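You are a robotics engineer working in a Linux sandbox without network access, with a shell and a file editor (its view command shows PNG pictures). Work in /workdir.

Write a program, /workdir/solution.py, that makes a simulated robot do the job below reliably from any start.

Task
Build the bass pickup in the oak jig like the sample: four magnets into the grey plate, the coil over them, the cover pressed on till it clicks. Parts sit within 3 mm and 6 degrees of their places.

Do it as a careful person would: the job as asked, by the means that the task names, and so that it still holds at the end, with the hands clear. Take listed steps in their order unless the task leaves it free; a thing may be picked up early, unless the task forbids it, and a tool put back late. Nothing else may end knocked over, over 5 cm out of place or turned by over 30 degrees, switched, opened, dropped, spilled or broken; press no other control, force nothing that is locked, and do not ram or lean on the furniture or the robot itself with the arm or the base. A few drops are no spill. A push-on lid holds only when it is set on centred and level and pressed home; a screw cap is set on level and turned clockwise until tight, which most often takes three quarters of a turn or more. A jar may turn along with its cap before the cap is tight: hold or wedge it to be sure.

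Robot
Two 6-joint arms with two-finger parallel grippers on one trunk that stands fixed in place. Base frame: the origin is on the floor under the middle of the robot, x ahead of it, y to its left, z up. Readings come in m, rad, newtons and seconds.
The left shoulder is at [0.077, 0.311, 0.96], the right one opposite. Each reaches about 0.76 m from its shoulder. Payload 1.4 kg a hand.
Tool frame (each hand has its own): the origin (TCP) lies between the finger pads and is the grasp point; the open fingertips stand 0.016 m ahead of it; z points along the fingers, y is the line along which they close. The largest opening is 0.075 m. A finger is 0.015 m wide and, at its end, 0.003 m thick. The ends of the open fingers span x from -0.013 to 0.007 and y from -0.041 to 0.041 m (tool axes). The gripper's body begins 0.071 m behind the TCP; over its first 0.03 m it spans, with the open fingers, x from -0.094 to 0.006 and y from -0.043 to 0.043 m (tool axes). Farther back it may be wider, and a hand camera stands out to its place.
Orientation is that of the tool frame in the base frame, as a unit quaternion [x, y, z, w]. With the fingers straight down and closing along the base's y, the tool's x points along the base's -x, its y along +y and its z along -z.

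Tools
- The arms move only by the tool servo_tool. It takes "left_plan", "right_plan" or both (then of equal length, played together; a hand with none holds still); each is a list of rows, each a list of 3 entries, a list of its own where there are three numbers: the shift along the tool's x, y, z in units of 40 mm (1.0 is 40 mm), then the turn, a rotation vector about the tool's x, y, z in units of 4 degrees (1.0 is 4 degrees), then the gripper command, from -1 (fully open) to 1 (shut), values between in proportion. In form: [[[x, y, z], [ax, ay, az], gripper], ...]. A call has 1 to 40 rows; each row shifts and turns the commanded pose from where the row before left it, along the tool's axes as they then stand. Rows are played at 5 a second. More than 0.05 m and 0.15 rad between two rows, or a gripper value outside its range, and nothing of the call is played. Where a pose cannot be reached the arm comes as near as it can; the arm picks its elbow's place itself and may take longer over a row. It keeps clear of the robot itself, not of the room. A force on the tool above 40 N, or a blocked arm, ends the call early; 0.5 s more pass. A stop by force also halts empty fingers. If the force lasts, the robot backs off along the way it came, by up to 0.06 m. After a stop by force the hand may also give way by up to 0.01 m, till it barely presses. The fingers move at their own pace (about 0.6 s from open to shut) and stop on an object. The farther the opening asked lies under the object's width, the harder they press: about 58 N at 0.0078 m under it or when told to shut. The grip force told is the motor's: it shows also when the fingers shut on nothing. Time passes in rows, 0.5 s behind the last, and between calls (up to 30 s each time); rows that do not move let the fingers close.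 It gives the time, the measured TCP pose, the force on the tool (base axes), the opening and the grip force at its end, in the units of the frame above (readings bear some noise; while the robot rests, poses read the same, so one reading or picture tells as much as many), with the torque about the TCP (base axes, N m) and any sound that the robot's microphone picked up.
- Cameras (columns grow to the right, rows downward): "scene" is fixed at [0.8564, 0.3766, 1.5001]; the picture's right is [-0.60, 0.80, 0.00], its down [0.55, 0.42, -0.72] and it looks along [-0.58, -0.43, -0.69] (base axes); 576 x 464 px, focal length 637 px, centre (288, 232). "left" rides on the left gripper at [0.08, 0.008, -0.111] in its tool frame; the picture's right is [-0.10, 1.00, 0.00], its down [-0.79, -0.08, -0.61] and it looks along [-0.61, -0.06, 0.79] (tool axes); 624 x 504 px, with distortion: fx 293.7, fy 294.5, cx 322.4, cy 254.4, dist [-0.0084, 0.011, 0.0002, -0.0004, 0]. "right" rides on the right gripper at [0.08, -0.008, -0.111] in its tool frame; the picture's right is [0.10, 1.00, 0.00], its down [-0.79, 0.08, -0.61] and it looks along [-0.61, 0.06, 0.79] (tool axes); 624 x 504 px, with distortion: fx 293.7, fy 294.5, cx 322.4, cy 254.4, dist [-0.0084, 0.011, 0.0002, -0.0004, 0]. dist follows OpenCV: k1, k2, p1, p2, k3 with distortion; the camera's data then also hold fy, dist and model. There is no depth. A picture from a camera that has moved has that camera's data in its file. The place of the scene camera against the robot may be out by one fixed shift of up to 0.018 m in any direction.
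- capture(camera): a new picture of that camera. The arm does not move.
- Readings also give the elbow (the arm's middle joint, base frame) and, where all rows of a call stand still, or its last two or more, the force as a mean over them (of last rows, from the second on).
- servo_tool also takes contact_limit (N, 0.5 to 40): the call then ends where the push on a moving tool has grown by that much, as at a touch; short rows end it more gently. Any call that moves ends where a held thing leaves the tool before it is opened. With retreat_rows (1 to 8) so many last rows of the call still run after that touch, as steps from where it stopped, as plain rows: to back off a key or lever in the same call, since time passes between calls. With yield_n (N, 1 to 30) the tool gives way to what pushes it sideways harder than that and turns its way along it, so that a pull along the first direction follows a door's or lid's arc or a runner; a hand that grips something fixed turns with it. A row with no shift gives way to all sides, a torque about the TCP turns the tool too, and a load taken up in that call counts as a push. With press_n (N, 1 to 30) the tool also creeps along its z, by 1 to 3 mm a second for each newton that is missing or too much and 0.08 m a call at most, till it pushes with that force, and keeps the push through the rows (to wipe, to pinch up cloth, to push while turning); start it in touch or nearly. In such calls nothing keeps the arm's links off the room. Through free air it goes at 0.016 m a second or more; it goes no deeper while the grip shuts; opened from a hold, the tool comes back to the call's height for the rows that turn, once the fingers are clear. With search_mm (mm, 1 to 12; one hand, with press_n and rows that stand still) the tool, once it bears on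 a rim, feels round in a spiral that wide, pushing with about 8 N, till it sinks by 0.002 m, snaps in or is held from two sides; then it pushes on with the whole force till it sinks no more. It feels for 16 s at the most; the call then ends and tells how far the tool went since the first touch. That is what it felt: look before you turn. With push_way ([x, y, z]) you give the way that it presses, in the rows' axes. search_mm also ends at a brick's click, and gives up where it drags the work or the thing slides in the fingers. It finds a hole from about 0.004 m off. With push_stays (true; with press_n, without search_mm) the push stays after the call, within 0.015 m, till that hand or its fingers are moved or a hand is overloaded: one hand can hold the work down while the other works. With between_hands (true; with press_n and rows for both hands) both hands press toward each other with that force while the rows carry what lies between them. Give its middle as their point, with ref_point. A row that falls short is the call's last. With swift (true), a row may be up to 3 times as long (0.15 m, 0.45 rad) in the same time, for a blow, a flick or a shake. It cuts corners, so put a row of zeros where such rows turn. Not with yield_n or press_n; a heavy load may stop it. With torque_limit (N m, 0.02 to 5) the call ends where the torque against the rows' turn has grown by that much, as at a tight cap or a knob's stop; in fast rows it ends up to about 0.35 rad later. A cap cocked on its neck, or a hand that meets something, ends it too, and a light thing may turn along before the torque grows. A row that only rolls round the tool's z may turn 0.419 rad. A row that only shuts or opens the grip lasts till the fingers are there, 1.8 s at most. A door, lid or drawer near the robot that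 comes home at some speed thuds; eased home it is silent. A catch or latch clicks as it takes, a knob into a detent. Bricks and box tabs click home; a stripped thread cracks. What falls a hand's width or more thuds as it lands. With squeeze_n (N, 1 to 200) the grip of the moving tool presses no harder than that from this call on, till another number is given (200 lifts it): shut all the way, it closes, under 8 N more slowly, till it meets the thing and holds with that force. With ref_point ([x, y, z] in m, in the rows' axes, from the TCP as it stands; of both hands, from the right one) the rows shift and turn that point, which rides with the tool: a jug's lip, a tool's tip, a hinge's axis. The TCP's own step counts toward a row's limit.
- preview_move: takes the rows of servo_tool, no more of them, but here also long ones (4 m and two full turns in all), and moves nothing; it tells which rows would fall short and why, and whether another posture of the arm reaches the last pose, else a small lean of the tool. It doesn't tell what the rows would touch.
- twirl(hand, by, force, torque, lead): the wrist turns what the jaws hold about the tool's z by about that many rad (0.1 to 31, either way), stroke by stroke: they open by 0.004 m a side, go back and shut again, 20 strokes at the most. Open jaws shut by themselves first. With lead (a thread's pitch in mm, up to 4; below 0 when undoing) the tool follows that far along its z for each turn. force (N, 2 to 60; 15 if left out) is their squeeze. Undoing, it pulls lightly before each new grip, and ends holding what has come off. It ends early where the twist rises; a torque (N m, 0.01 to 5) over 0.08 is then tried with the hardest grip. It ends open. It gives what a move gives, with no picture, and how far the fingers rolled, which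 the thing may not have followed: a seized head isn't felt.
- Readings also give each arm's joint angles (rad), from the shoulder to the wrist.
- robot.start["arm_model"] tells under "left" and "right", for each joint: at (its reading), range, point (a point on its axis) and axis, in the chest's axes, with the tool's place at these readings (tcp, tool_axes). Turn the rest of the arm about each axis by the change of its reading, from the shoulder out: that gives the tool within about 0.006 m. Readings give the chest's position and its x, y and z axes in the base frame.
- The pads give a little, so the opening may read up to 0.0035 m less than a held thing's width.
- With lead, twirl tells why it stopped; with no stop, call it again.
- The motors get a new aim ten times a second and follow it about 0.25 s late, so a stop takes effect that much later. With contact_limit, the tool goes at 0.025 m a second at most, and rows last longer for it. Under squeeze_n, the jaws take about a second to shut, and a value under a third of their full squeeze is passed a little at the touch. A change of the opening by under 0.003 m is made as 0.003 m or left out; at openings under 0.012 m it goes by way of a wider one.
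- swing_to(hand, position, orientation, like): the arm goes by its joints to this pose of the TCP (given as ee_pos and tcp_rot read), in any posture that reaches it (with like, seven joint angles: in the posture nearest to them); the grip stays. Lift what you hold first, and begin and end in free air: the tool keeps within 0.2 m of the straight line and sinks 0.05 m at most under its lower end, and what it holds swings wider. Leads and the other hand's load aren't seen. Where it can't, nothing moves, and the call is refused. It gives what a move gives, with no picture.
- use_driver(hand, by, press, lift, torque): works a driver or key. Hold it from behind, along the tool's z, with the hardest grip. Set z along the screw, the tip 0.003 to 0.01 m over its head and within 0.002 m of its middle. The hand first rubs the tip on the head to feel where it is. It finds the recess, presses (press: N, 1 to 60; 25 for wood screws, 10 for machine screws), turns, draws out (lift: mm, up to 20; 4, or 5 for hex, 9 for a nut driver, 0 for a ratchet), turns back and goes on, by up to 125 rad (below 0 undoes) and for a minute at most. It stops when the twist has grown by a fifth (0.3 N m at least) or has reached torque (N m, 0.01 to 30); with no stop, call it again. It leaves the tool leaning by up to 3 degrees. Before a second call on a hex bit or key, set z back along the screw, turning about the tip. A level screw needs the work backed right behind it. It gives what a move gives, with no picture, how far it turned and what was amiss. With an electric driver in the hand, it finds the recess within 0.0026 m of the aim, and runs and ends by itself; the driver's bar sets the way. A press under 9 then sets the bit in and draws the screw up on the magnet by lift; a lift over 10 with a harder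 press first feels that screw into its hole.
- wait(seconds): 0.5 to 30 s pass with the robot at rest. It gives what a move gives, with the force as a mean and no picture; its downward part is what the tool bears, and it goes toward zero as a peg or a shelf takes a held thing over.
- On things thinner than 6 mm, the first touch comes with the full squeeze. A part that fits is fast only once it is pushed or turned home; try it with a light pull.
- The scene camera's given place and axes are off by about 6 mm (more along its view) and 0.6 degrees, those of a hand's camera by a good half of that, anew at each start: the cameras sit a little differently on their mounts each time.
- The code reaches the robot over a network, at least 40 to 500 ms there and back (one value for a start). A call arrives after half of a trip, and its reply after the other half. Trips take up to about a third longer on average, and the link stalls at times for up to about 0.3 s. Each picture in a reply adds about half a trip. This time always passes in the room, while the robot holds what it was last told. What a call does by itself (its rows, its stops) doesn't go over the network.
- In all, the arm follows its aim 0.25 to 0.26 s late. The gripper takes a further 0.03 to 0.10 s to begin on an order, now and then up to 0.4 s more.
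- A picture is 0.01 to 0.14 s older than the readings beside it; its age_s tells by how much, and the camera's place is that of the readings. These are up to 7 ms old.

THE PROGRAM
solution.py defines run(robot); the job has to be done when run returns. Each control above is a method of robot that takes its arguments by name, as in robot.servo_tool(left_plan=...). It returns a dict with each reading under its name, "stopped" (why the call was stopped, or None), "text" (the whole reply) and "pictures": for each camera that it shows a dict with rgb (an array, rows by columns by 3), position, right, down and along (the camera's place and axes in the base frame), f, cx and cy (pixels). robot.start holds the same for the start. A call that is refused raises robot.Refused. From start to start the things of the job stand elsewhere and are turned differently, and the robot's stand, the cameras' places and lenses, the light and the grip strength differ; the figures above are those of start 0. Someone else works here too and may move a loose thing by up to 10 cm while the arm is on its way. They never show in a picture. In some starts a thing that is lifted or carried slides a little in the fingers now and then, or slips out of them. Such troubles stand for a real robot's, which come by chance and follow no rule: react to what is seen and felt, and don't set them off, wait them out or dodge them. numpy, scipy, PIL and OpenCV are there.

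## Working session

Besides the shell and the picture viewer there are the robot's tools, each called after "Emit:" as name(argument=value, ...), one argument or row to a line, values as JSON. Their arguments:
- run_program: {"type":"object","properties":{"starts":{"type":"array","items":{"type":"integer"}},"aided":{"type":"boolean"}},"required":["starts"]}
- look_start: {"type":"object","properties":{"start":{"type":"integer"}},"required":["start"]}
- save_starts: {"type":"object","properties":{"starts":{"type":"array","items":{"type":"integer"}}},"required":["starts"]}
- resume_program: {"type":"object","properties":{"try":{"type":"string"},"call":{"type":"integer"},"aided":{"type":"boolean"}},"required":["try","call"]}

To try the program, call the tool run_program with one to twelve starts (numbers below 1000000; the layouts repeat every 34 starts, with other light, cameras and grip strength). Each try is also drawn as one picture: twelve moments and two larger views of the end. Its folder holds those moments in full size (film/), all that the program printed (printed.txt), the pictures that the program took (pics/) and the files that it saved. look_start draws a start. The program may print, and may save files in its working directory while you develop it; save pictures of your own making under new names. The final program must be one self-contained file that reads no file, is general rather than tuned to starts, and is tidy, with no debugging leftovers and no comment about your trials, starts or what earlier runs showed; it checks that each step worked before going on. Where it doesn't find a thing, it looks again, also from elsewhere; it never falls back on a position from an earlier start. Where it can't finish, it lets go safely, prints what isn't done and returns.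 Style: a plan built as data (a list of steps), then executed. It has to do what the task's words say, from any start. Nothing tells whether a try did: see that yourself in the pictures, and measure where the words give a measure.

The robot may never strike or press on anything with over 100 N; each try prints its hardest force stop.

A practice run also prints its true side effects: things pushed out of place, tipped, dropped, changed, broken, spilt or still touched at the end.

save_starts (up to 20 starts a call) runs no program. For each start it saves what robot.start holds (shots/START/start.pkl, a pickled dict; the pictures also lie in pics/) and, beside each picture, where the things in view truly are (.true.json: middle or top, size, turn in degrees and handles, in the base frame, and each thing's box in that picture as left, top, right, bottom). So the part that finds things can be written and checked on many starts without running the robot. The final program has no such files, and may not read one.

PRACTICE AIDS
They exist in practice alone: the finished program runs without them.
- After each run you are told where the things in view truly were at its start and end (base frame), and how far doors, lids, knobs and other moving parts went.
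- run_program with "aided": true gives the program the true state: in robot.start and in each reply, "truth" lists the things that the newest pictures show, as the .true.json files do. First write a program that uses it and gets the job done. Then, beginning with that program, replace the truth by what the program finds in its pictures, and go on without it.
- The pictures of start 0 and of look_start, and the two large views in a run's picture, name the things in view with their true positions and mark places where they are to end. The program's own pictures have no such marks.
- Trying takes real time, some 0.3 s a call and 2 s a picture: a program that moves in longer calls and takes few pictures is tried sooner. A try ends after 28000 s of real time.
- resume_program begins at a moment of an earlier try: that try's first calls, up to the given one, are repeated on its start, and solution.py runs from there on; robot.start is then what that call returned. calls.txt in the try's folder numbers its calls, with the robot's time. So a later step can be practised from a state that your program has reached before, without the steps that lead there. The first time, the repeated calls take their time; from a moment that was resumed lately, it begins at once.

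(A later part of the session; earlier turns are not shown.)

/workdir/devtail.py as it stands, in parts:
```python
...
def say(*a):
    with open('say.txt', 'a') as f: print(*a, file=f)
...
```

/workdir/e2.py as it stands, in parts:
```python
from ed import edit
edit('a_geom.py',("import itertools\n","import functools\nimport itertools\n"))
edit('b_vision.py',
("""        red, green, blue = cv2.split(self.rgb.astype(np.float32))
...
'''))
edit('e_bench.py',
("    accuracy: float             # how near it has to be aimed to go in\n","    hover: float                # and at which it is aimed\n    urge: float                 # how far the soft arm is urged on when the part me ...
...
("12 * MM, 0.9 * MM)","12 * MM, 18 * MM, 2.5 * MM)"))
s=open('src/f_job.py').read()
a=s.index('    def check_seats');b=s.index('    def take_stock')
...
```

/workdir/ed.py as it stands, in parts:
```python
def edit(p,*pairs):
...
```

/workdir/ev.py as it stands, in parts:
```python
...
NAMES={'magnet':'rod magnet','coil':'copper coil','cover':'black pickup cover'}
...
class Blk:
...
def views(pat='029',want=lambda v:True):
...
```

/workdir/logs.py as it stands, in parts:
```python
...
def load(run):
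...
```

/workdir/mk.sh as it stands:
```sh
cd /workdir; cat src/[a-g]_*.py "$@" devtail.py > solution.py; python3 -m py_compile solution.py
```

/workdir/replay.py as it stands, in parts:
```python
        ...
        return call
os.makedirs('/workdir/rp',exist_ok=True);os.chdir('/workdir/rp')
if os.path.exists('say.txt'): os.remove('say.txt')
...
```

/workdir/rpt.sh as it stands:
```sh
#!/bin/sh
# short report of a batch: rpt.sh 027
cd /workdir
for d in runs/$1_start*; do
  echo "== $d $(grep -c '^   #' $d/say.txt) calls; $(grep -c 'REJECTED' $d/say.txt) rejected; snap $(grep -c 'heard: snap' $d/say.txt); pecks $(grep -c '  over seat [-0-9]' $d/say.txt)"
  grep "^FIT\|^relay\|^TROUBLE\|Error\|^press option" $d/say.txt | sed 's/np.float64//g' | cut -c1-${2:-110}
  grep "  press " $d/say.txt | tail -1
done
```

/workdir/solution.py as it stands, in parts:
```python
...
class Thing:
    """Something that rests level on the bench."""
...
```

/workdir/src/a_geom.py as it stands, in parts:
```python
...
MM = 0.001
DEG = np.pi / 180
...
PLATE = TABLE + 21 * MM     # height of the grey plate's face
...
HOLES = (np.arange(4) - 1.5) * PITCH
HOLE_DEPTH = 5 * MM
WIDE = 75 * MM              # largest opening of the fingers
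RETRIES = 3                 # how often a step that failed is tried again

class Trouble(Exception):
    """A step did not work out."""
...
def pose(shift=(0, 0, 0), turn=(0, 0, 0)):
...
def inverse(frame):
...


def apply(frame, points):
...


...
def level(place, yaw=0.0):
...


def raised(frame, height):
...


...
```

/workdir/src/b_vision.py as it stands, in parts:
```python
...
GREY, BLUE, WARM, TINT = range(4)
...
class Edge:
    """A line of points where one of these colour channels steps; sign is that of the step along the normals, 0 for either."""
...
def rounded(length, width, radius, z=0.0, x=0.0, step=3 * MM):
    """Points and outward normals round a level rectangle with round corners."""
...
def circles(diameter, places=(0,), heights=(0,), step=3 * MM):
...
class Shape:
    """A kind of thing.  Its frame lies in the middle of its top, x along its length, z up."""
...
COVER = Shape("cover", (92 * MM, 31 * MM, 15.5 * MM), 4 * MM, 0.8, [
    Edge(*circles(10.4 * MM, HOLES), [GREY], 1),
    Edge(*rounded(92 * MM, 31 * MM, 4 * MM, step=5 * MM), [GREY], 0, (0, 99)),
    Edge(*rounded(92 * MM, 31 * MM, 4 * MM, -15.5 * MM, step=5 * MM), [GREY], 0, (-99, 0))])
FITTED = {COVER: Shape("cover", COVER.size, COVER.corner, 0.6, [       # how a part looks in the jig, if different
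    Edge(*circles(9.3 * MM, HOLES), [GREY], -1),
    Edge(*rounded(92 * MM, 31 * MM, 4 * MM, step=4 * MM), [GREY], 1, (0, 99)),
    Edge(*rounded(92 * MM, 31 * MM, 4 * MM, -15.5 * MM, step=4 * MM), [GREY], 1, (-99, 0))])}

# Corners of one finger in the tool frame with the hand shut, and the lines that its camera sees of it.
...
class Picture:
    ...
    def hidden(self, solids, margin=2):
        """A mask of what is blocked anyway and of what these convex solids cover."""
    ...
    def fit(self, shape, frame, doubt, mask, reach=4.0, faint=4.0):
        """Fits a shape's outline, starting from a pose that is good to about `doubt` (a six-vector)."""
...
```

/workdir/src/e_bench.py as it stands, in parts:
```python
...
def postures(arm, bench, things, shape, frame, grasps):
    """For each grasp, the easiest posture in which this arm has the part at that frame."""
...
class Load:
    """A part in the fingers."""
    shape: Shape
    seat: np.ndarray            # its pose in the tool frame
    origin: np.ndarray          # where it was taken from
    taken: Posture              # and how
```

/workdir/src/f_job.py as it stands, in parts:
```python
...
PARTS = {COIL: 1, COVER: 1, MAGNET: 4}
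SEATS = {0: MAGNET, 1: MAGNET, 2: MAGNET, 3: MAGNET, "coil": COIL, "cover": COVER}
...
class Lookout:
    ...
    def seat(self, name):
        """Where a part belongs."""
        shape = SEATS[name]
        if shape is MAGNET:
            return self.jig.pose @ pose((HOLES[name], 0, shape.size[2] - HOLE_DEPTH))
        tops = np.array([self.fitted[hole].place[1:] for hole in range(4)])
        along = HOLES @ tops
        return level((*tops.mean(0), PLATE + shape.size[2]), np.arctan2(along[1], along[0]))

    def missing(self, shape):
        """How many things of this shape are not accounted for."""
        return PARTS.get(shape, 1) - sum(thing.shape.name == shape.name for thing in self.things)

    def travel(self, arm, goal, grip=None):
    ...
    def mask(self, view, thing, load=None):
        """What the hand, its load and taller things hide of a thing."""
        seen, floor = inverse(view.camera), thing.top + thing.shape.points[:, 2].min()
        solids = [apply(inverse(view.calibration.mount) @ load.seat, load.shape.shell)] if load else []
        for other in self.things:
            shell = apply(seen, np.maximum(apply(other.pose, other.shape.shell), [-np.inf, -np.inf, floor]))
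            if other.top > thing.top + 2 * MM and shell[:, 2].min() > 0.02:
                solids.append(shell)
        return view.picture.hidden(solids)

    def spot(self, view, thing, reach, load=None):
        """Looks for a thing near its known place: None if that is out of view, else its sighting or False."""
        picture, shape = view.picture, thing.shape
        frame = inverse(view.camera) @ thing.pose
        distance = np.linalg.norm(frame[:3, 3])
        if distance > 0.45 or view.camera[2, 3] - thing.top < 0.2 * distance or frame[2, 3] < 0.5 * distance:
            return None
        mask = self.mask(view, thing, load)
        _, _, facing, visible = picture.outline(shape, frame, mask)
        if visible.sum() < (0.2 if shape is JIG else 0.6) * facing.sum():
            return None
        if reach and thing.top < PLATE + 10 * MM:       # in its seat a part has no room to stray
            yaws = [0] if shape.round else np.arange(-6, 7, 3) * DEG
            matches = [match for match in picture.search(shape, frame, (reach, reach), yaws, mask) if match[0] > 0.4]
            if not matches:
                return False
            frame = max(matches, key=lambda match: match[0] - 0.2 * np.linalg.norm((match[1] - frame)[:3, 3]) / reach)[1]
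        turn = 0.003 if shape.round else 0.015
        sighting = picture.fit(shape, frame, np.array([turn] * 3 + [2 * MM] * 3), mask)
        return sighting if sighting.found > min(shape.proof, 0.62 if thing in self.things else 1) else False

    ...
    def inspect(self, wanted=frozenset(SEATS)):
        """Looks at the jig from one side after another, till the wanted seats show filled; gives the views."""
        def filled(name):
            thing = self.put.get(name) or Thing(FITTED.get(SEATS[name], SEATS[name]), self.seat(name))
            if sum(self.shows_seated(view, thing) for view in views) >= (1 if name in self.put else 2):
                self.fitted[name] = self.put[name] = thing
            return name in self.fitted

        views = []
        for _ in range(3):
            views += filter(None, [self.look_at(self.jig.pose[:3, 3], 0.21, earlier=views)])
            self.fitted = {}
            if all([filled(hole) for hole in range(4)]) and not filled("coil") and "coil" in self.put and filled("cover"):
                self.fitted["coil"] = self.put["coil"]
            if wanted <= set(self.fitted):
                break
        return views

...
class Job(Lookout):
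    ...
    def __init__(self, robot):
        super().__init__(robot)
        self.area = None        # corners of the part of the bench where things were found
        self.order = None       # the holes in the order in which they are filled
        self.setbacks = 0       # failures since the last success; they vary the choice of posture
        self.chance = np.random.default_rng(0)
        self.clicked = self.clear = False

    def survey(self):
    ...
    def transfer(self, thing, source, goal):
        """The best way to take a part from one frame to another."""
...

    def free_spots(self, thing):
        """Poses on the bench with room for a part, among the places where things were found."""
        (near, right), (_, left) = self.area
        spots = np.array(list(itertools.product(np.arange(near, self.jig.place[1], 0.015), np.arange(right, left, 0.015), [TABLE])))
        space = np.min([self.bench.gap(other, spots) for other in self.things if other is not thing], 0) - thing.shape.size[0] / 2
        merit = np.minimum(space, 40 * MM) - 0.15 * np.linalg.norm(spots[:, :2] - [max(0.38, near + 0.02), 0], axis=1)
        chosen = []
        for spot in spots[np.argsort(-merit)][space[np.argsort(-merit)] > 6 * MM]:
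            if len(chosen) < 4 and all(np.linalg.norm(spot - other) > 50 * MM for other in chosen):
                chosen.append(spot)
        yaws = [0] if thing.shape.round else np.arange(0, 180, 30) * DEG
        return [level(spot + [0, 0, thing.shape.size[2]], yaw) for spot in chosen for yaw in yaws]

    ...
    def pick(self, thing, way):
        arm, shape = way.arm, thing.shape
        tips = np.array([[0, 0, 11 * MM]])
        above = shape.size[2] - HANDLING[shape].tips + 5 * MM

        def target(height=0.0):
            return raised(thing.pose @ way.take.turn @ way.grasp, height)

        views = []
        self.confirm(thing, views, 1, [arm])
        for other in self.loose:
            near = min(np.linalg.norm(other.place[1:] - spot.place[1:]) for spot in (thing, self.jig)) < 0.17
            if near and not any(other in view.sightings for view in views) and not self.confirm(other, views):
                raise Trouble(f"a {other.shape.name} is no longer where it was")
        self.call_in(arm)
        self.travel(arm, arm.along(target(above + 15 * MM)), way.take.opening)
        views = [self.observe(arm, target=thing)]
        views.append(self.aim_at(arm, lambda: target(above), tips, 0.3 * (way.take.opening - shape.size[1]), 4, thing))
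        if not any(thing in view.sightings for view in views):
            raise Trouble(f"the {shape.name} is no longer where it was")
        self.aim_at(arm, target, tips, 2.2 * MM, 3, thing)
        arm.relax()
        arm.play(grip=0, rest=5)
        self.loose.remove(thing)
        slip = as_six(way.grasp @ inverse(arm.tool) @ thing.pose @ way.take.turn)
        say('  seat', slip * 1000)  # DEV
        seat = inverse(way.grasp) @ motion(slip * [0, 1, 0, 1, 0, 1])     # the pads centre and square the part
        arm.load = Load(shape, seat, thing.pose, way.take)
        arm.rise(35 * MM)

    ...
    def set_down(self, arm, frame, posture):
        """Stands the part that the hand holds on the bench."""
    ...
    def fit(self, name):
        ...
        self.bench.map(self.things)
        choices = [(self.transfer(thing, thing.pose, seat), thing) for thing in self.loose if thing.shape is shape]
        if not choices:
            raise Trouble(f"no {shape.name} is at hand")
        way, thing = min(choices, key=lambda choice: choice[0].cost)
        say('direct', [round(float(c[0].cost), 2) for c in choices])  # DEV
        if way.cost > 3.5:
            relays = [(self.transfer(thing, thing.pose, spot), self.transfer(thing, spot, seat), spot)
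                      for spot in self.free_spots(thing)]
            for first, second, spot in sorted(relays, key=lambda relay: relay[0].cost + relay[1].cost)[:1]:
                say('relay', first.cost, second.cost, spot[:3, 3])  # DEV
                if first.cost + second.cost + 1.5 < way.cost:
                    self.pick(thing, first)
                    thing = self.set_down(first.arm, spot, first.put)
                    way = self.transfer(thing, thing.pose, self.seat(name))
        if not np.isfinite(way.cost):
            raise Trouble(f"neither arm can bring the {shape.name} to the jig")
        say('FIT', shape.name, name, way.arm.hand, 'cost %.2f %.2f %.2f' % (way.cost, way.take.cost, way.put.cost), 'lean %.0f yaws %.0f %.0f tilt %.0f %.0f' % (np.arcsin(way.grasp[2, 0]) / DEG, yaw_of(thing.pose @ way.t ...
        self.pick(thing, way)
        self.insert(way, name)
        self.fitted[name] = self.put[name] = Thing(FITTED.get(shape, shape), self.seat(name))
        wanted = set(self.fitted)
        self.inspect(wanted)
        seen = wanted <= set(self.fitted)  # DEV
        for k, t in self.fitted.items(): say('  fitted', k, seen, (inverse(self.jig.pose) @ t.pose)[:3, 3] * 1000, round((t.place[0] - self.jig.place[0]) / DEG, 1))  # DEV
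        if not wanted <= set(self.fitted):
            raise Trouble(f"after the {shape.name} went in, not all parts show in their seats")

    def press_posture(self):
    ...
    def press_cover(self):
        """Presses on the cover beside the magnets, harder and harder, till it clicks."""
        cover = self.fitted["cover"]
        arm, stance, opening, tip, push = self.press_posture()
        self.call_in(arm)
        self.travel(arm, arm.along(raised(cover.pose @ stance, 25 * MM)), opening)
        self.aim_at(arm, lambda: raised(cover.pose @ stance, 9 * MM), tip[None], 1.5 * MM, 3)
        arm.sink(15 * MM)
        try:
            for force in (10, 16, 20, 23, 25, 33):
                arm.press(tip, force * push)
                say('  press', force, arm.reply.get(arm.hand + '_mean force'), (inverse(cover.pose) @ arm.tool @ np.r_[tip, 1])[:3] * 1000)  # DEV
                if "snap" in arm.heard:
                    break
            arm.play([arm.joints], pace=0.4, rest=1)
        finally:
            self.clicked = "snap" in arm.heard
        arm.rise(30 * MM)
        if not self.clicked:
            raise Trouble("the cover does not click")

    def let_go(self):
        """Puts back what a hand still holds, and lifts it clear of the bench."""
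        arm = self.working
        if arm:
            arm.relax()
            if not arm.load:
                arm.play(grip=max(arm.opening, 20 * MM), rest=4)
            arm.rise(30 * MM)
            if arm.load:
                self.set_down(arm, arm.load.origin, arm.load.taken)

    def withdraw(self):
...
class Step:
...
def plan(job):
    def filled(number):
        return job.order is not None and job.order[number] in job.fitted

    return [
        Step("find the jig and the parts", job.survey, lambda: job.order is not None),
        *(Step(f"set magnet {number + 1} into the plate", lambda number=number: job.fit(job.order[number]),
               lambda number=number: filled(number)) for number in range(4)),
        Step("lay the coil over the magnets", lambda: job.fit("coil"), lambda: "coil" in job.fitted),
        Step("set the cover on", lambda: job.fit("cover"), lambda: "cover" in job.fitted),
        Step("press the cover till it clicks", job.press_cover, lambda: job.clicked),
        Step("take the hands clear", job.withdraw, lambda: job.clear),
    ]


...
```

```bash
cd /workdir && python3 t16.py 029 030 031 032 2>&1 | grep cover | cut -c1-150; for d in runs/03[012]_start*; do sed -n '/FIT cover/,/STEP press/p' $d/say.txt | grep "over seat" | tail -1 | sed "s|^|${d#runs/} |" | cut -c1-70; done
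```

```text
029_start136 cover lean 20 along [-1, 0, 2, 0, 0] last aim 1.6 est 0.3
029_start141 cover lean -20 along [0, 0, 1, 0, 1, 1, 1] last aim 0.2 est 0.6
029_start146 cover lean -40 along [2, 1, 0, 0, 0] last aim -0.7 est 0.5
029_start156 cover lean 35 along [-1, -1, -1, -1, 0] last aim -0.8 est -0.2
029_start159 cover lean 20 along [-1, -1, -2, -4, -2, -1, -2, -2, -1, 0, -1, -1, 0] last aim -0.4 est -0.2
029_start166 cover lean 35 along [-2, -1, -1, -2, -1, 0] last aim -0.3 est -0.3
030_start139 cover lean -40 along [0, 0, 1] last aim -0.6 est 0.5
030_start157 cover lean 35 along [1, -1, 0, 1, 1] last aim 0.7 est 0.6
030_start201 cover lean -10 along [0, 0, 0] last aim -0.6 est 0.2
030_start202 cover lean -10 along [0, 0, 1, 1, 1] last aim -0.2 est 0.4
031_start206 cover lean -40 along [3, 1, 1, 0] last aim 0.1 est 0.4
031_start208 cover lean 0 along [1, 1, 1, 1, 2, 2, -1, -1, 0] last aim 0.1 est -0.0
031_start211 cover lean -35 along [1, 0, 1, 1, 1, 1] last aim 0.4 est 0.3
031_start212 cover lean -40 along [1, 1, 1, 1] last aim 0.1 est 0.5
031_start215 cover lean 0 along [-2, -2, 0, 0, 0, 0] last aim 0.2 est 0.1
031_start216 cover lean -40 along [-1, -1, 1, 0, 0, 0] last aim -0.4 est 0.3
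031_start217 cover lean -10 along [1, 1, 1] last aim 0.2 est 0.5
031_start219 cover lean -40 along [-1, -1, 0, 0, 1, 1, 0] last aim 0.8 est 0.3
032_start210 cover lean 15 along [-1, -1, -1, 0] last aim -0.7 est -0.4
032_start213 cover lean -40 along [0, 0, 1, 1, 0] last aim -0.3 est 0.4
032_start215 cover lean 0 along [-1, -1, -1] last aim -0.8 est -0.3
032_start218 cover lean 5 along [1, -1, 1, 2, 3, 4, 2, 2, 2, 3, 3, 4, 1, 2, 0, 2, 2, 1, 2, 3, 3] last aim -0.4 est 0.6
032_start220 cover lean -25 along [2, -1, 0, 1, 1] last aim -0.5 est 0.4
032_start222 cover lean 35 along [-3, -4, -3] last aim -0.9 est -0.6
030_start139   over seat finally 0.9868771350819887
030_start157   over seat finally 2.535769749520989
030_start201   over seat finally 0.11809398066646308
030_start202   over seat finally 1.472081861214278
031_start206   over seat finally 1.4017649282418265
031_start208   over seat finally 0.708000505534713
031_start211   over seat finally 1.6134847036899527
031_start212   over seat finally 0.7781951819367855
031_start215   over seat finally 1.8319691546064139
031_start216   over seat finally 2.7237455793941527
031_start217   over seat finally 1.2510027477832035
031_start219   over seat finally 1.41620014672866
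032_start210   over seat 1.7777873745289734 [ 0.05 -0.91  2.86]
032_start213   over seat 1.432758306227985 [ 0.65 -0.49  2.52]
032_start215   over seat 1.7036928969621576 [-0.77 -0.31  1.7 ]
032_start218   over seat 9.10603913563048 [-0.84  0.87  9.11]
032_start220   over seat -0.1146060735897488 [ 0.72 -0.57 -0.11]
032_start222   over seat 2.5438160533761627 [0.03 1.43 3.63]
```

```bash
cd /workdir && cat > t25.py <<'E'
import sys,glob,re
for d in sorted(glob.glob('runs/%s*'%sys.argv[1])):
    cur=[];name=''
    for l in open(d+'/say.txt'):
        if l.startswith(('FIT','relay')): name=l.split()[1][:6] if l[0]=='F' else 'relay'
        if l.startswith('STEP press'): name='press'
        m=re.match(r'    sink (\S+) lag (\S+)',l)
        if m: cur.append(m.group(2));last=m.group(1)
        elif cur and not l.startswith('   #') and not l.startswith('     '):
            o=re.match(r'  over seat (\S+)',l)
            if len(sys.argv)<3 or name in sys.argv[2:]: print(d[-3:],name,' '.join(cur),'@',last,'->','%.1f'%float(o.group(1)) if o else '')
            cur=[]
E
python3 t25.py 032 | cut -c1-120
```

```text
210 magnet -2.0 -0.5 0.0 -1.5 -0.1 1.5 @ 12.2 -> 0.3
210 magnet -0.9 -1.1 1.3 1.1 0.9 2.7 @ 12.8 -> 0.5
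210 magnet -2.3 -1.2 0.1 1.1 -0.6 1.8 @ 12.3 -> -0.1
210 magnet -2.0 -2.0 -0.3 -1.0 -0.3 0.9 @ 13.2 -> -0.5
210 coil -2.2 -0.7 -0.9 0.2 0.2 -1.6 -1.3 -0.9 -1.4 -1.2 -0.7 -0.9 0.4 0.1 -0.4 1.6 0.6 0.8 1.0 2.5 @ 26.5 -> 1.0
210 cover -0.6 -0.2 1.1 -1.0 -0.9 -2.7 -1.6 -2.2 -1.6 -0.6 0.3 2.3 3.4 @ 21.2 -> 1.8
210 press 0.4 0.1 0.5 0.1 2.5 4.1 @ 11.2 -> 
213 magnet -0.2 0.2 0.5 -0.6 0.8 0.9 @ 12.4 -> -0.3
213 magnet 0.2 1.6 0.4 2.9 1.9 @ 11.5 -> -0.1
213 magnet -0.1 -1.3 0.1 -1.1 0.3 1.1 @ 13.2 -> -0.7
213 magnet -0.1 -0.6 1.5 2.6 0.6 2.2 @ 12.2 -> 0.2
213 coil -0.9 -0.4 -0.7 -0.8 0.9 2.7 4.5 @ 12.2 -> 
213 coil -3.3 -2.2 -1.4 -0.3 -2.1 -0.7 -1.2 -0.9 -2.2 -2.5 -1.7 -1.5 -0.7 -2.5 -1.2 -1.6 -0.2 -1.1 -0.5 1.8 1.5 0.4 1.8 
213 cover -1.1 -1.2 0.5 -0.6 0.3 0.3 1.2 1.3 1.9 0.8 0.4 2.0 2.9 @ 21.1 -> 1.4
213 press 1.3 -0.7 0.4 -1.2 0.9 2.8 4.4 @ 13.1 -> 
215 magnet 1.1 0.9 -0.3 -0.1 -0.2 1.5 @ 12.0 -> -0.7
215 magnet -1.4 -1.4 -0.9 -1.2 -0.4 0.4 @ 12.8 -> -2.1
215 magnet 0.5 -0.7 0.5 0.3 1.2 @ 11.4 -> -1.2
215 magnet -0.0 -0.2 1.6 1.0 1.2 @ 11.1 -> -0.7
215 coil 0.4 -1.3 -0.1 0.7 -0.3 -0.7 0.6 1.4 1.6 -0.2 1.1 1.5 -0.2 0.5 0.7 1.5 2.2 @ 21.9 -> 5.7
215 cover 0.1 -0.7 0.4 -0.4 -1.0 -0.6 -0.9 -0.5 -0.6 1.0 2.2 3.9 @ 20.0 -> 1.7
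215 press -2.3 -0.9 -1.6 -0.5 0.3 1.6 3.5 @ 13.1 -> 
218 magnet -0.3 0.6 0.4 1.6 3.4 5.5 @ 12.3 -> 3.9
218 magnet 0.9 -0.4 -0.8 0.1 1.1 @ 11.1 -> -0.9
218 magnet -0.4 0.3 -0.4 1.4 3.8 @ 11.3 -> 4.3
218 magnet -0.9 -1.3 -0.3 -1.6 -0.1 0.7 @ 13.0 -> -0.7
218 magnet 0.0 0.7 0.3 1.2 0.3 1.0 @ 12.2 -> -0.5
218 magnet -1.1 0.9 0.6 0.9 1.2 2.7 @ 11.7 -> 0.4
218 coil 0.1 0.4 0.0 -0.4 0.5 -1.0 -0.5 0.9 0.5 -0.6 0.2 -0.6 -0.5 0.5 -0.2 -0.2 0.3 0.5 0.5 1.8 @ 26.4 -> 0.9
218 cover 1.6 2.9 @ 3.3 -> 17.3
218 cover 0.7 -0.4 1.5 0.9 2.0 3.5 @ 9.4 -> 9.7
218 cover 1.1 2.2 3.0 @ 4.9 -> 15.4
218 cover 1.1 2.2 2.8 @ 4.7 -> 17.1
218 cover -0.1 0.1 1.7 1.6 1.0 1.4 1.5 2.8 @ 13.2 -> 9.1
218 press -0.9 -1.6 -0.7 0.0 0.7 2.7 4.6 @ 13.1 -> 
218 press 0.7 1.1 -0.0 1.7 1.7 3.6 @ 11.2 -> 
218 press -0.2 0.2 -0.9 -0.7 1.2 2.6 4.4 @ 13.1 -> 
218 press 1.4 2.5 2.2 1.9 2.5 4.4 @ 11.2 -> 
220 magnet 0.4 -0.3 -0.1 1.0 2.2 0.7 @ 12.5 -> -1.4
220 magnet 1.0 1.8 0.0 0.2 1.5 1.3 @ 12.1 -> -1.2
220 magnet 0.9 -1.0 0.3 1.7 4.3 @ 11.3 -> 4.4
220 magnet -0.3 -1.2 0.1 1.8 4.1 @ 10.8 -> 4.6
220 magnet -0.8 -0.2 -0.2 0.7 -0.9 1.3 @ 12.2 -> 0.1
220 magnet 1.1 0.3 1.4 3.5 6.0 @ 11.6 -> 4.0
220 magnet -1.0 -0.3 -1.2 0.1 -0.3 0.8 @ 11.7 -> -0.9
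220 coil -0.3 -0.2 1.0 1.0 -0.5 0.5 0.4 1.2 1.5 1.1 0.6 0.4 1.0 0.5 -0.5 0.8 0.6 1.4 2.2 @ 24.1 -> 1.4
220 cover -0.4 -0.1 0.8 -0.6 -0.7 -0.7 -0.1 -0.6 -0.6 0.2 0.2 1.9 @ 19.5 -> -0.1
220 press -2.1 -1.1 -1.8 -0.3 1.4 2.7 4.6 @ 13.1 -> 
222 magnet 1.2 -1.1 -1.0 -0.4 0.2 2.2 @ 12.6 -> 0.5
222 magnet -0.2 0.8 0.3 2.4 4.2 @ 11.5 -> 4.6
222 magnet 1.1 0.8 0.3 0.0 2.3 @ 10.8 -> 0.7
222 magnet 0.1 -0.4 1.2 2.4 4.8 @ 10.7 -> 4.8
222 magnet -0.8 -1.0 0.0 0.1 1.8 -0.4 1.2 @ 14.1 -> -0.3
222 magnet -0.5 1.9 0.4 1.5 2.5 @ 10.6 -> 0.8
222 coil -0.8 0.5 0.2 -0.2 1.5 3.3 @ 10.5 -> 
222 coil 0.1 -2.0 -0.8 -0.5 -1.2 -1.4 -0.5 0.9 2.1 @ 11.8 -> 14.3
222 coil -1.8 -1.0 -1.0 0.0 -0.1 1.0 1.7 0.1 0.4 0.6 0.5 0.9 1.6 1.3 -0.7 0.0 -0.4 0.4 1.4 2.5 @ 25.4 -> 0.8
222 cover 1.2 2.4 -1.4 -0.7 0.9 0.9 -0.8 -1.2 -0.0 1.2 2.9 @ 18.1 -> 2.5
222 press -1.0 1.1 1.8 1.0 3.4 @ 9.4 -> 
222 press 1.4 0.7 1.1 1.2 3.1 @ 9.4 -> 
222 press 0.8 -0.3 -2.1 -0.0 1.8 2.7 4.9 @ 13.1 -> 
222 press 0.3 0.4 0.0 1.3 2.6 4.5 @ 11.2 -> 
```

```bash
cd /workdir && grep -n "#25[6-9] " runs/032_start222/say.txt | cut -c1-130; cat > t26.py <<'E'
from ev import *
FC=Shape('cover',COVER.size,COVER.corner,0.5,[Edge(*circles(11.2*MM,HOLES),[GREY],1),Edge(*rounded(92*MM,31*MM,4*MM,step=4*MM),[GREY,WARM],1,(0,99)),Edge(*rounded(92*MM,31*MM,4*MM,-15.5*MM,step=4*MM),[GREY,WARM],1,(-99,0))])
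R=[]
for v,p,T in views('03',lambda v:v['caller']=='look_at' and v['load'] is None and v['anchored'] and v['i']>60):
    c=[t for t in T if t['name']==NAMES['cover']]
    if c and c[0]['centre'][2]>0.82: continue
    cam=(inverse(v['jig'])@v['camera'])[:3,3]*1000
    if np.hypot(*cam[:2])>150: continue
    frame=inverse(v['camera'])@v['jig']@pose((0,0,17*MM));mask=p.hidden([])
    f=max((p.fit(FC,frame@pose((x*MM,y*MM,0)),np.array([0.015]*3+[2*MM]*3),mask) for x in (0,-3,3) for y in (0,-2,2)),key=lambda f:f.found)
    co=[t for t in T if t['name']==NAMES['coil'] and t['centre'][2]>0.82]
    R.append((round(f.found,2),bool(co),v['run'][-3:],v['i']))
for k in (0,1): print(k,len([r for r in R if r[1]==k]),sorted([r for r in R if r[1]==k])[-6:])
E
python3 t26.py
```

```text
594:   #256 capture left
597:   #257 t=446.9 swing l 0  [0.4712, 0.1791, 0.8251] F [2.0, -0.1, -0.2] op 0.0388 0.0 
598:   #258 t=448.6 servo l 5  [0.471, 0.1788, 0.8249] F [1.4, 0.0, 0.5] op 0.0235 59.0 
600:   #259 t=450.9 servo l 7  [0.47, 0.1802, 0.8568] F [0.1, -0.1, 0.0] op 0.0 45.1 stopped in row 7 (left hand): the held thing 
0 99 [(np.float64(0.62), False, '217', 81), (np.float64(0.63), False, '210', 90), (np.float64(0.63), False, '215', 82), (np.float64(0.68), False, '216', 138), (np.float64(0.68), False, '217', 169), (np.float64(0.73), False, '217', 129)]
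1 18 [(np.float64(0.5), True, '212', 196), (np.float64(0.5), True, '213', 312), (np.float64(0.51), True, '211', 204), (np.float64(0.54), True, '217', 264), (np.float64(0.6), True, '216', 228), (np.float64(0.6), True, '219', 225)]
```

```bash
cd /workdir && cat ed.py && cat > e3.py <<'E'
from ed import edit
edit('b_vision.py',
('''FITTED = {COVER: Shape("cover", COVER.size, COVER.corner, 0.6, [       # how a part looks in the jig, if different
    Edge(*circles(9.3 * MM, HOLES), [GREY], -1),
    Edge(*rounded(92 * MM, 31 * MM, 4 * MM, step=4 * MM), [GREY], 1, (0, 99)),
    Edge(*rounded(92 * MM, 31 * MM, 4 * MM, -15.5 * MM, step=4 * MM), [GREY], 1, (-99, 0))])}
''','''COVER_IN_JIG = Shape("cover", COVER.size, COVER.corner, 0.5, [
    Edge(*circles(11.2 * MM, HOLES), [GREY], 1),
    Edge(*rounded(92 * MM, 31 * MM, 4 * MM, step=4 * MM), [GREY, WARM], 1, (0, 99)),
    Edge(*rounded(92 * MM, 31 * MM, 4 * MM, -15.5 * MM, step=4 * MM), [GREY, WARM], 1, (-99, 0))])
COVER_PLAY = pose(np.array(list(itertools.product((0, -3, 3), (0, -2, 2), [0]))) * MM)     # where it may lie, from its seat
'''))
edit('a_geom.py',
('''HOLE_DEPTH = 5 * MM
''','''HOLE_DEPTH = 5 * MM
PROUD = 1.5 * MM            # how far the cover stands above its seat till it is pressed home
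'''))
edit('e_bench.py',
('''    seat: np.ndarray            # its pose in the tool frame
    origin: np.ndarray          # where it was taken from
    taken: Posture              # and how
''','''    seat: np.ndarray            # its pose in the tool frame
'''))
edit('f_job.py',
('''        tops = np.array([self.fitted[hole].place[1:] for hole in range(4)])
        along = HOLES @ tops
        return level((*tops.mean(0), PLATE + shape.size[2]), np.arctan2(along[1], along[0]))

    def missing(self, shape):
        """How many things of this shape are not accounted for."""
        return PARTS.get(shape, 1) - sum(thing.shape.name == shape.name for thing in self.things)
''','''        tops = np.array([self.put[hole].place[1:] for hole in range(4)])
        along = HOLES @ tops
        return level((*tops.mean(0), PLATE + shape.size[2]), np.arctan2(along[1], along[0]))

    def seated(self, name):
        """A part as it lies when it has just been put into this seat."""
        return Thing(SEATS[name], raised(self.seat(name), PROUD if name == "cover" else 0))

    def missing(self, shape):
        """How many things of this shape are not accounted for."""
        return PARTS.get(shape, 1) - sum(thing.shape is shape for thing in self.things)

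    def forget(self, thing):
        self.loose = [other for other in self.loose if other is not thing]
        self.put, self.fitted = ({name: other for name, other in seats.items() if other is not thing}
                                 for seats in (self.put, self.fitted))
'''),
('other.top > thing.top + 2 * MM and','other.top > thing.top + 0.5 * MM and'),
('''        picture, shape = view.picture, thing.shape
        frame = inverse(view.camera) @ thing.pose
''','''        picture, in_jig = view.picture, thing.top > PLATE + 10 * MM
        shape = COVER_IN_JIG if in_jig and thing.shape is COVER else thing.shape
        frame = inverse(view.camera) @ thing.pose
'''),
('''        if reach and thing.top < PLATE + 10 * MM:       # in its seat a part has no room to stray
''','''        if reach and not in_jig:
'''),
('''        turn = 0.003 if shape.round else 0.015
        sighting = picture.fit(shape, frame, np.array([turn] * 3 + [2 * MM] * 3), mask)
''','''        doubt = np.array([0.003 if shape.round else 0.015] * 3 + [2 * MM] * 3)
        starts = frame @ COVER_PLAY if shape is COVER_IN_JIG else [frame]
        sighting = max((picture.fit(shape, start, doubt, mask) for start in starts), key=lambda fit: fit.found)
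'''),
('''self.put.get(name) or Thing(FITTED.get(SEATS[name], SEATS[name]), self.seat(name))''','''self.put.get(name) or self.seated(name)'''),
('''            if all([filled(hole) for hole in range(4)]) and not filled("coil") and "coil" in self.put and filled("cover"):
                self.fitted["coil"] = self.put["coil"]
''','''            if "coil" in self.put and not filled("coil") and filled("cover"):       # it hides the other parts
                self.fitted = dict(self.put)
            elif all([filled(hole) for hole in range(4)]):
                filled("coil")
'''),
('''        self.clicked = self.clear = False
''','''        self.jammed = self.clicked = self.clear = False
'''),
('''    def free_spots(self, thing):
        """Poses on the bench with room for a part, among the places where things were found."""
''','''    def free_spots(self, shape, others):
        """Poses on the bench with room for a part beside these things, among the places where things were found."""
'''),
('''for other in self.things if other is not thing], 0) - thing.shape.size[0] / 2''','''for other in others], 0) - shape.size[0] / 2'''),
('''        yaws = [0] if thing.shape.round else np.arange(0, 180, 30) * DEG
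        return [level(spot + [0, 0, thing.shape.size[2]], yaw)''','''        yaws = [0] if shape.round else np.arange(0, 180, 30) * DEG
        return [level(spot + [0, 0, shape.size[2]], yaw)'''),
('''        self.loose.remove(thing)
''','''        self.forget(thing)
'''),
('Load(shape, seat, thing.pose, way.take)','Load(shape, seat)'),
('''for spot in self.free_spots(thing)]''','''for spot in self.free_spots(shape, [other for other in self.things if other is not thing])]'''),
('''        if not np.isfinite(way.cost):
            raise Trouble(f"neither arm can bring the {shape.name} to the jig")
''','''        self.place(thing, way, name)

    def place(self, thing, way, name):
        """Takes a part into this seat, and checks that it and the parts before it show in their seats."""
        shape, seat = thing.shape, self.seat(name)  # DEV
        if not np.isfinite(way.cost):
            raise Trouble(f"neither arm can bring the {thing.shape.name} to the jig")
'''),
('''Thing(FITTED.get(shape, shape), self.seat(name))''','''self.seated(name)'''),
('''            raise Trouble(f"after the {shape.name} went in, not all parts show in their seats")
''','''            raise Trouble(f"after the {thing.shape.name} went in, not all parts show in their seats")

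    def cover_centred(self):
        """Whether the holes of the cover lie over the magnets, so that it can go home."""
        if self.clicked or self.jammed or "cover" not in self.fitted:
            return self.clicked
        holes = np.outer(HOLES, (1, 0, 0))
        off = apply(self.fitted["cover"].pose, holes) - apply(self.seat("cover"), holes)
        say('  cover off', np.linalg.norm(off[:, :2], axis=1).max() * 1000)  # DEV
        return np.linalg.norm(off[:, :2], axis=1).max() < 1.5 * MM

    def reseat_cover(self):
        """Lifts the cover off the magnets and sets it on anew."""
        cover = self.fitted["cover"]
        self.place(cover, self.transfer(cover, cover.pose, self.seat("cover")), "cover")
        self.jammed = False
        if not self.cover_centred():
            raise Trouble("the cover is not centred on the magnets")
'''),
('''            self.clicked = "snap" in arm.heard
''','''            self.clicked = "snap" in arm.heard
            self.jammed = not self.clicked
'''),
('''        """Puts back what a hand still holds, and lifts it clear of the bench."""''','''        """Puts down what a hand still holds, and lifts it clear of the bench."""'''),
('''                self.set_down(arm, arm.load.origin, arm.load.taken)
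''','''                shape, hold = arm.load.shape, inverse(arm.load.seat)
                options = [(spot, *postures(arm, self.bench, self.things, shape, spot, hold[None]))
                           for spot in self.free_spots(shape, self.things)]
                options = [(spot, posture) for spot, posture in options if np.isfinite(posture.cost)]
                if not options:
                    raise Trouble(f"there is no room to put the {shape.name} down")
                self.set_down(arm, *min(options, key=lambda option: option[1].cost))
'''),
('''        Step("press the cover till it clicks",''','''        Step("centre the cover", job.reseat_cover, job.cover_centred),
        Step("press the cover till it clicks",'''))
E
python3 e3.py && sh mk.sh && grep -n "FITTED" solution.py; python3 replay.py 032_start215 2>&1 | tail -3; grep -n "cover off\|fitted cover\|TROUBLE" rp/say.txt | tail -4
```

```text
def edit(p,*pairs):
    p='/workdir/src/'+p;s=open(p).read()
    for a,b in pairs:
        assert a in s,a
        s=s.replace(a,b)
    open(p,'w').write(s)
diverged at 272: capture vs servo_tool
cpu 37.6
632:  fitted cover True [-0.62  0.79 17.  ] 0.2
633:  cover off 1.2391850814725178
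```

```bash
cd /workdir && sed -i "s|os.makedirs('/workdir/rp',exist_ok=True);os.chdir('/workdir/rp')|RP='/workdir/rp'+os.environ.get('RP','');os.makedirs(RP,exist_ok=True);os.chdir(RP)|" replay.py && (for s in 210 213 218; do RP=A python3 replay.py 032_start$s >/dev/null 2>&1; grep "cover off\|fitted cover\|TROUBLE\|FIT cover" rpA/say.txt | sed "s/^/$s /" | cut -c1-130; done > a.txt & for s in 220 222; do RP=B python3 replay.py 032_start$s >/dev/null 2>&1;  grep "cover off\|fitted cover\|TROUBLE\|FIT cover" rpB/say.txt | sed "s/^/$s /"| cut -c1-130; done > b.txt; wait); cat a.txt b.txt
```

```text
210 FIT cover cover left cost 1.03 0.01 1.02 lean 15 yaws 56 90 tilt 0 -4 0.045 0.045
210   fitted cover True [-0.05  0.02 17.  ] 1.1
210   cover off 0.36211585229381954
213 FIT cover cover right cost 1.12 -0.12 0.38 lean -40 yaws 57 87 tilt 0 -4 0.045 0.045
213   fitted cover True [ 0.31  0.02 17.  ] 0.2
213   cover off 0.2677819141874429
218 FIT cover cover right cost 0.90 1.36 -0.06 lean 5 yaws -46 88 tilt 8 0 0.045 0.045
218   fitted cover True [ 2.82  0.36 17.  ] -0.2
218   cover off 2.8697031787073373
218 FIT cover cover right cost -0.10 -0.07 -0.08 lean 0 yaws 87 88 tilt 0 0 0.045 0.045
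220 FIT cover cover right cost 0.32 0.05 -0.12 lean -25 yaws 26 89 tilt 0 0 0.045 0.045
220   fitted cover True [ 0.44 -0.62 17.  ] -0.4
220   cover off 0.9906780769620909
222 TROUBLE the coil is not in the fingers
222 FIT cover cover right cost 1.53 0.44 1.02 lean 35 yaws 127 -89 tilt 0 4 0.045 0.045
222   fitted cover True [ 3.34  0.76 17.  ] -0.3
222   cover off 3.138685733793789
222 FIT cover cover right cost 2.06 1.23 1.00 lean 35 yaws -89 -89 tilt 4 4 0.045 0.045
```

```bash
cd /workdir && python3 -c "
from ed import edit
edit('f_job.py',('.max() < 1.5 * MM\n\n    def reseat','.max() < 1.7 * MM\n\n    def reseat'))" && sh mk.sh && cp solution.py old/sol_033.py && sed -i 's/"^FIT\\|/"^FIT\\|cover off\\|/' rpt.sh && cat rpt.sh | grep FIT
```

```text
  grep "^FIT\|cover off\|^relay\|^TROUBLE\|Error\|^press option" $d/say.txt | sed 's/np.float64//g' | cut -c1-${2:-110}
```

Emit:
run_program(
  starts=[218,222,221,223,226,228],
  aided=true,
)

```text
start 218: the program ran to its end; ended at 622 s after 357 calls; force stops 0; side effects: none; picture: runs/033_start218/film.png
truly, at the start (base frame, m): copper coil middle [0.466, 0.069, 0.806], turned -87.0 degrees; rod magnet middle [0.359, -0.181, 0.81], turned 135.0 degrees; rod magnet middle [0.356, 0.041, 0.81], turned 11.0 degrees; rod magnet middle [0.336, -0.15, 0.81], turned -104.0 degrees; rod magnet middle [0.397, -0.051, 0.81], turned 72.0 degrees; black pickup cover middle [0.364, 0.158, 0.808], turned -44.0 degrees; grey bobbin plate middle [0.485, -0.1, 0.817], turned -90.0 degrees; mounted sample pickup middle [0.48, -0.25, 0.814], turned -90.0 degrees; ink pad lid middle [0.585, -0.165, 0.814], turned to -0.0 degrees (shut 0.0, open 115.0); black ink pad middle [0.587, -0.165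, 0.806], turned -90.0 degrees; rubber stamp middle [0.6, -0.06, 0.839], turned -90.0 degrees; white index card middle [0.63, 0.26, 0.8], turned -90.0 degrees; maple finish sample middle [0.67, 0.12, 0.806], turned -86.0 degrees
truly, at the end (base frame, m): copper coil middle [0.486, -0.098, 0.827], turned -90.0 degrees; rod magnet middle [0.485, -0.09, 0.826], turned -17.0 degrees; black pickup cover middle [0.485, -0.1, 0.829], turned 89.0 degrees; mounted sample pickup middle [0.48, -0.25, 0.814], turned -90.0 degrees
truly, parts that move: ink pad lid turns from 0 (shut) to 115 (open) degrees: -0 at the start, -0 to -0 on the way, -0 at the end; control plate volume knob turns from 0 (shut) to 300 (open) degrees: 0 at the start, 0 to 0 on the way, 0 at the end
the coil is not in the fingers

start 222: the program ran to its end; ended at 698 s after 434 calls; force stops 0; side effects: none; picture: runs/033_start222/film.png
truly, at the start (base frame, m): copper coil middle [0.472, 0.182, 0.806], turned -83.0 degrees; rod magnet middle [0.45, -0.054, 0.81], turned -29.0 degrees; rod magnet middle [0.504, 0.106, 0.81], turned -156.0 degrees; rod magnet middle [0.495, -0.054, 0.81], turned 174.0 degrees; rod magnet middle [0.494, -0.099, 0.81], turned 129.0 degrees; black pickup cover middle [0.491, -0.266, 0.808], turned 125.0 degrees; grey bobbin plate middle [0.585, -0.1, 0.817], turned -90.0 degrees; mounted sample pickup middle [0.58, -0.25, 0.814], turned -90.0 degrees; ink pad lid middle [0.685, -0.165, 0.814], turned to -0.0 degrees (shut 0.0, open 115.0); black ink pad middle [0.687, -0.165, 0.806], turned -90.0 degrees
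truly, at the end (base frame, m): copper coil middle [0.585, -0.098, 0.827], turned 90.0 degrees; rod magnet middle [0.585, -0.109, 0.826], turned -57.0 degrees; rod magnet middle [0.585, -0.128, 0.826], turned -129.0 degrees; rod magnet middle [0.585, -0.071, 0.826], turned -166.0 degrees; rod magnet middle [0.585, -0.09, 0.826], turned -161.0 degrees; black pickup cover middle [0.585, -0.1, 0.829], turned -90.0 degrees
truly, parts that move: ink pad lid turns from 0 (shut) to 115 (open) degrees: -0 at the start, -0 to -0 on the way, -0 at the end

start 221: the program ran to its end; ended at 886 s after 497 calls; force stops 0; side effects: none; picture: runs/033_start221/film.png
truly, at the start (base frame, m): copper coil middle [0.448, 0.169, 0.806], turned -119.0 degrees; rod magnet middle [0.497, 0.023, 0.81], turned 171.0 degrees; rod magnet middle [0.353, -0.036, 0.81], turned -2.0 degrees; rod magnet middle [0.355, -0.004, 0.81], turned 77.0 degrees; rod magnet middle [0.396, -0.044, 0.81], turned 119.0 degrees; black pickup cover middle [0.328, -0.148, 0.808], turned 151.0 degrees; mounted sample pickup middle [0.43, -0.15, 0.814], turned -90.0 degrees; grey bobbin plate middle [0.435, 0.0, 0.817], turned -90.0 degrees; ink pad lid middle [0.535, -0.065, 0.814], turned to -0.0 degrees (shut 0.0, open 115.0); rubber stamp middle [0.55, 0.04, 0.839], turned -90.0 degrees; black ink pad middle [0.537, -0.065, 0.806], turned -90.0 degrees; maple finish sample middle [0.62, 0.22, 0.806], turned -86.0 degrees; white index card middle [0.58, 0.36, 0.8], turned -90.0 degrees; mahogany offcut middle [0.63, -0.19, 0.822], turned -90.0 degrees
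truly, at the end (base frame, m): copper coil middle [0.433, 0.001, 0.827], turned 90.0 degrees; rod magnet middle [0.434, -0.009, 0.826], turned -103.0 degrees; rod magnet middle [0.434, 0.01, 0.826], turned -42.0 degrees; rod magnet middle [0.434, 0.028, 0.826], turned 84.0 degrees; rod magnet middle [0.434, -0.028, 0.826], turned -151.0 degrees; black pickup cover middle [0.435, 0.0, 0.829], turned 90.0 degrees; mounted sample pickup middle [0.43, -0.15, 0.814], turned -90.0 degrees
truly, parts that move: ink pad lid turns from 0 (shut) to 115 (open) degrees: -0 at the start, -0 to -0 on the way, -0 at the end; control plate volume knob turns from 0 (shut) to 300 (open) degrees: 0 at the start, 0 to 0 on the way, 0 at the end; control plate tone knob turns from 0 (shut) to 300 (open) degrees: 0 at the start, 0 to 0 on the way, 0 at the end

start 223: the program ran to its end; ended at 448 s after 185 calls; force stops 0; side effects: none; picture: runs/033_start223/film.png
truly, at the start (base frame, m): copper coil middle [0.471, 0.108, 0.806], turned -102.0 degrees; rod magnet middle [0.482, -0.026, 0.81], turned 161.0 degrees; rod magnet middle [0.401, -0.03, 0.81], turned 174.0 degrees; rod magnet middle [0.434, 0.025, 0.81], turned 127.0 degrees; rod magnet middle [0.392, -0.102, 0.81], turned 75.0 degrees; black pickup cover middle [0.345, -0.155, 0.808], turned -80.0 degrees; grey bobbin plate middle [0.485, -0.1, 0.817], turned -90.0 degrees; mounted sample pickup middle [0.48, -0.25, 0.814], turned -90.0 degrees; ink pad lid middle [0.585, -0.165, 0.814], turned to -0.0 degrees (shut 0.0, open 115.0); black ink pad middle [0.587, -0.165, 0.806], turned -90.0 degrees; rubber stamp middle [0.6, -0.06, 0.839], turned -90.0 degrees
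truly, at the end (base frame, m): copper coil middle [0.471, 0.108, 0.806], turned -102.0 degrees; rod magnet middle [0.482, -0.026, 0.81], turned 161.0 degrees; rod magnet middle [0.484, -0.11, 0.826], turned -146.0 degrees; rod magnet middle [0.485, -0.091, 0.826], turned 179.0 degrees; rod magnet middle [0.484, -0.129, 0.826], turned 80.0 degrees; black pickup cover middle [0.345, -0.155, 0.808], turned -80.0 degrees; mounted sample pickup middle [0.48, -0.25, 0.814], turned -90.0 degrees
truly, parts that move: ink pad lid turns from 0 (shut) to 115 (open) degrees: -0 at the start, -0 to -0 on the way, -0 at the end; control plate volume knob turns from 0 (shut) to 300 (open) degrees: 0 at the start, 0 to 0 on the way, 0 at the end; control plate tone knob turns from 0 (shut) to 300 (open) degrees: 0 at the start, 0 to 0 on the way, 0 at the end
neither arm can bring the magnet to the jig
neither arm can bring the magnet to the jig
neither arm can bring the magnet to the jig
neither arm can bring the magnet to the jig
Not done: set magnet 4 into the plate; lay the coil over the magnets; set the cover on; centre the cover; press the cover till it clicks

start 226: the program ran to its end; ended at 529 s after 315 calls; force stops 0; side effects: none; picture: runs/033_start226/film.png
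truly, at the start (base frame, m): copper coil middle [0.51, -0.007, 0.806], turned 12.0 degrees; rod magnet middle [0.35, 0.06, 0.81], turned 37.0 degrees; rod magnet middle [0.311, -0.141, 0.81], turned -138.0 degrees; rod magnet middle [0.402, -0.278, 0.81], turned -45.0 degrees; rod magnet middle [0.309, -0.089, 0.81], turned 80.0 degrees; black pickup cover middle [0.349, -0.218, 0.808], turned 70.0 degrees; mounted sample pickup middle [0.48, -0.3, 0.814], turned -90.0 degrees; grey bobbin plate middle [0.485, -0.15, 0.817], turned -90.0 degrees; ink pad lid middle [0.585, -0.215, 0.814], turned to -0.0 degrees (shut 0.0, open 115.0); black ink pad middle [0.587, -0.215, 0.806], turned -90.0 degrees; rubber stamp middle [0.6, -0.11, 0.839], turned -90.0 degrees; white index card middle [0.63, 0.21, 0.8], turned -90.0 degrees; mahogany offcut middle [0.68, -0.34, 0.822], turned -90.0 degrees
truly, at the end (base frame, m): copper coil middle [0.484, -0.148, 0.827], turned 90.0 degrees; rod magnet middle [0.484, -0.121, 0.826], turned -177.0 degrees; rod magnet middle [0.484, -0.159, 0.826], turned -122.0 degrees; rod magnet middle [0.485, -0.178, 0.826], turned 132.0 degrees; rod magnet middle [0.484, -0.14, 0.826], turned 178.0 degrees; black pickup cover middle [0.485, -0.15, 0.829], turned -90.0 degrees; mounted sample pickup middle [0.48, -0.3, 0.814], turned -90.0 degrees
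truly, parts that move: ink pad lid turns from 0 (shut) to 115 (open) degrees: -0 at the start, -0 to -0 on the way, -0 at the end; control plate volume knob turns from 0 (shut) to 300 (open) degrees: 0 at the start, 0 to 0 on the way, 0 at the end

start 228: the program ran to its end; ended at 825 s after 444 calls; force stops 0; side effects: none; picture: runs/033_start228/film.png
truly, at the start (base frame, m): copper coil middle [0.468, 0.144, 0.806], turned 168.0 degrees; rod magnet middle [0.399, -0.04, 0.81], turned -100.0 degrees; rod magnet middle [0.46, -0.054, 0.81], turned 179.0 degrees; rod magnet middle [0.441, 0.023, 0.81], turned -35.0 degrees; rod magnet middle [0.479, -0.115, 0.81], turned -157.0 degrees; black pickup cover middle [0.432, -0.212, 0.808], turned 111.0 degrees; grey bobbin plate middle [0.535, -0.1, 0.817], turned -90.0 degrees; mounted sample pickup middle [0.53, -0.25, 0.814], turned -90.0 degrees; ink pad lid middle [0.635, -0.165, 0.814], turned to -0.0 degrees (shut 0.0, open 115.0); black ink pad middle [0.637, -0.165, 0.806], turned -90.0 degrees; rubber stamp middle [0.65, -0.06, 0.839], turned -90.0 degrees; white index card middle [0.68, 0.26, 0.8], turned -90.0 degrees
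truly, at the end (base frame, m): copper coil middle [0.468, 0.144, 0.806], turned 168.0 degrees; rod magnet middle [0.532, -0.059, 0.826], turned -109.0 degrees; rod magnet middle [0.534, -0.071, 0.826], turned -36.0 degrees; rod magnet middle [0.535, -0.109, 0.826], turned -56.0 degrees; rod magnet middle [0.535, -0.09, 0.826], turned -1.0 degrees; black pickup cover middle [0.432, -0.212, 0.808], turned 111.0 degrees; mounted sample pickup middle [0.53, -0.25, 0.814], turned -90.0 degrees
truly, parts that move: ink pad lid turns from 0 (shut) to 115 (open) degrees: -0 at the start, -0 to -0 on the way, -0 at the end; control plate volume knob turns from 0 (shut) to 300 (open) degrees: 0 at the start, 0 to 0 on the way, 0 at the end; control plate tone knob turns from 0 (shut) to 300 (open) degrees: 0 at the start, 0 to 0 on the way, 0 at the end
after the magnet went in, not all parts show in their seats
the magnet is not in the fingers
the magnet is no longer where it was
the magnet is not in the fingers
the magnet is not in the fingers
Not done: set magnet 4 into the plate; lay the coil over the magnets; set the cover on; centre the cover; press the cover till it clicks
```

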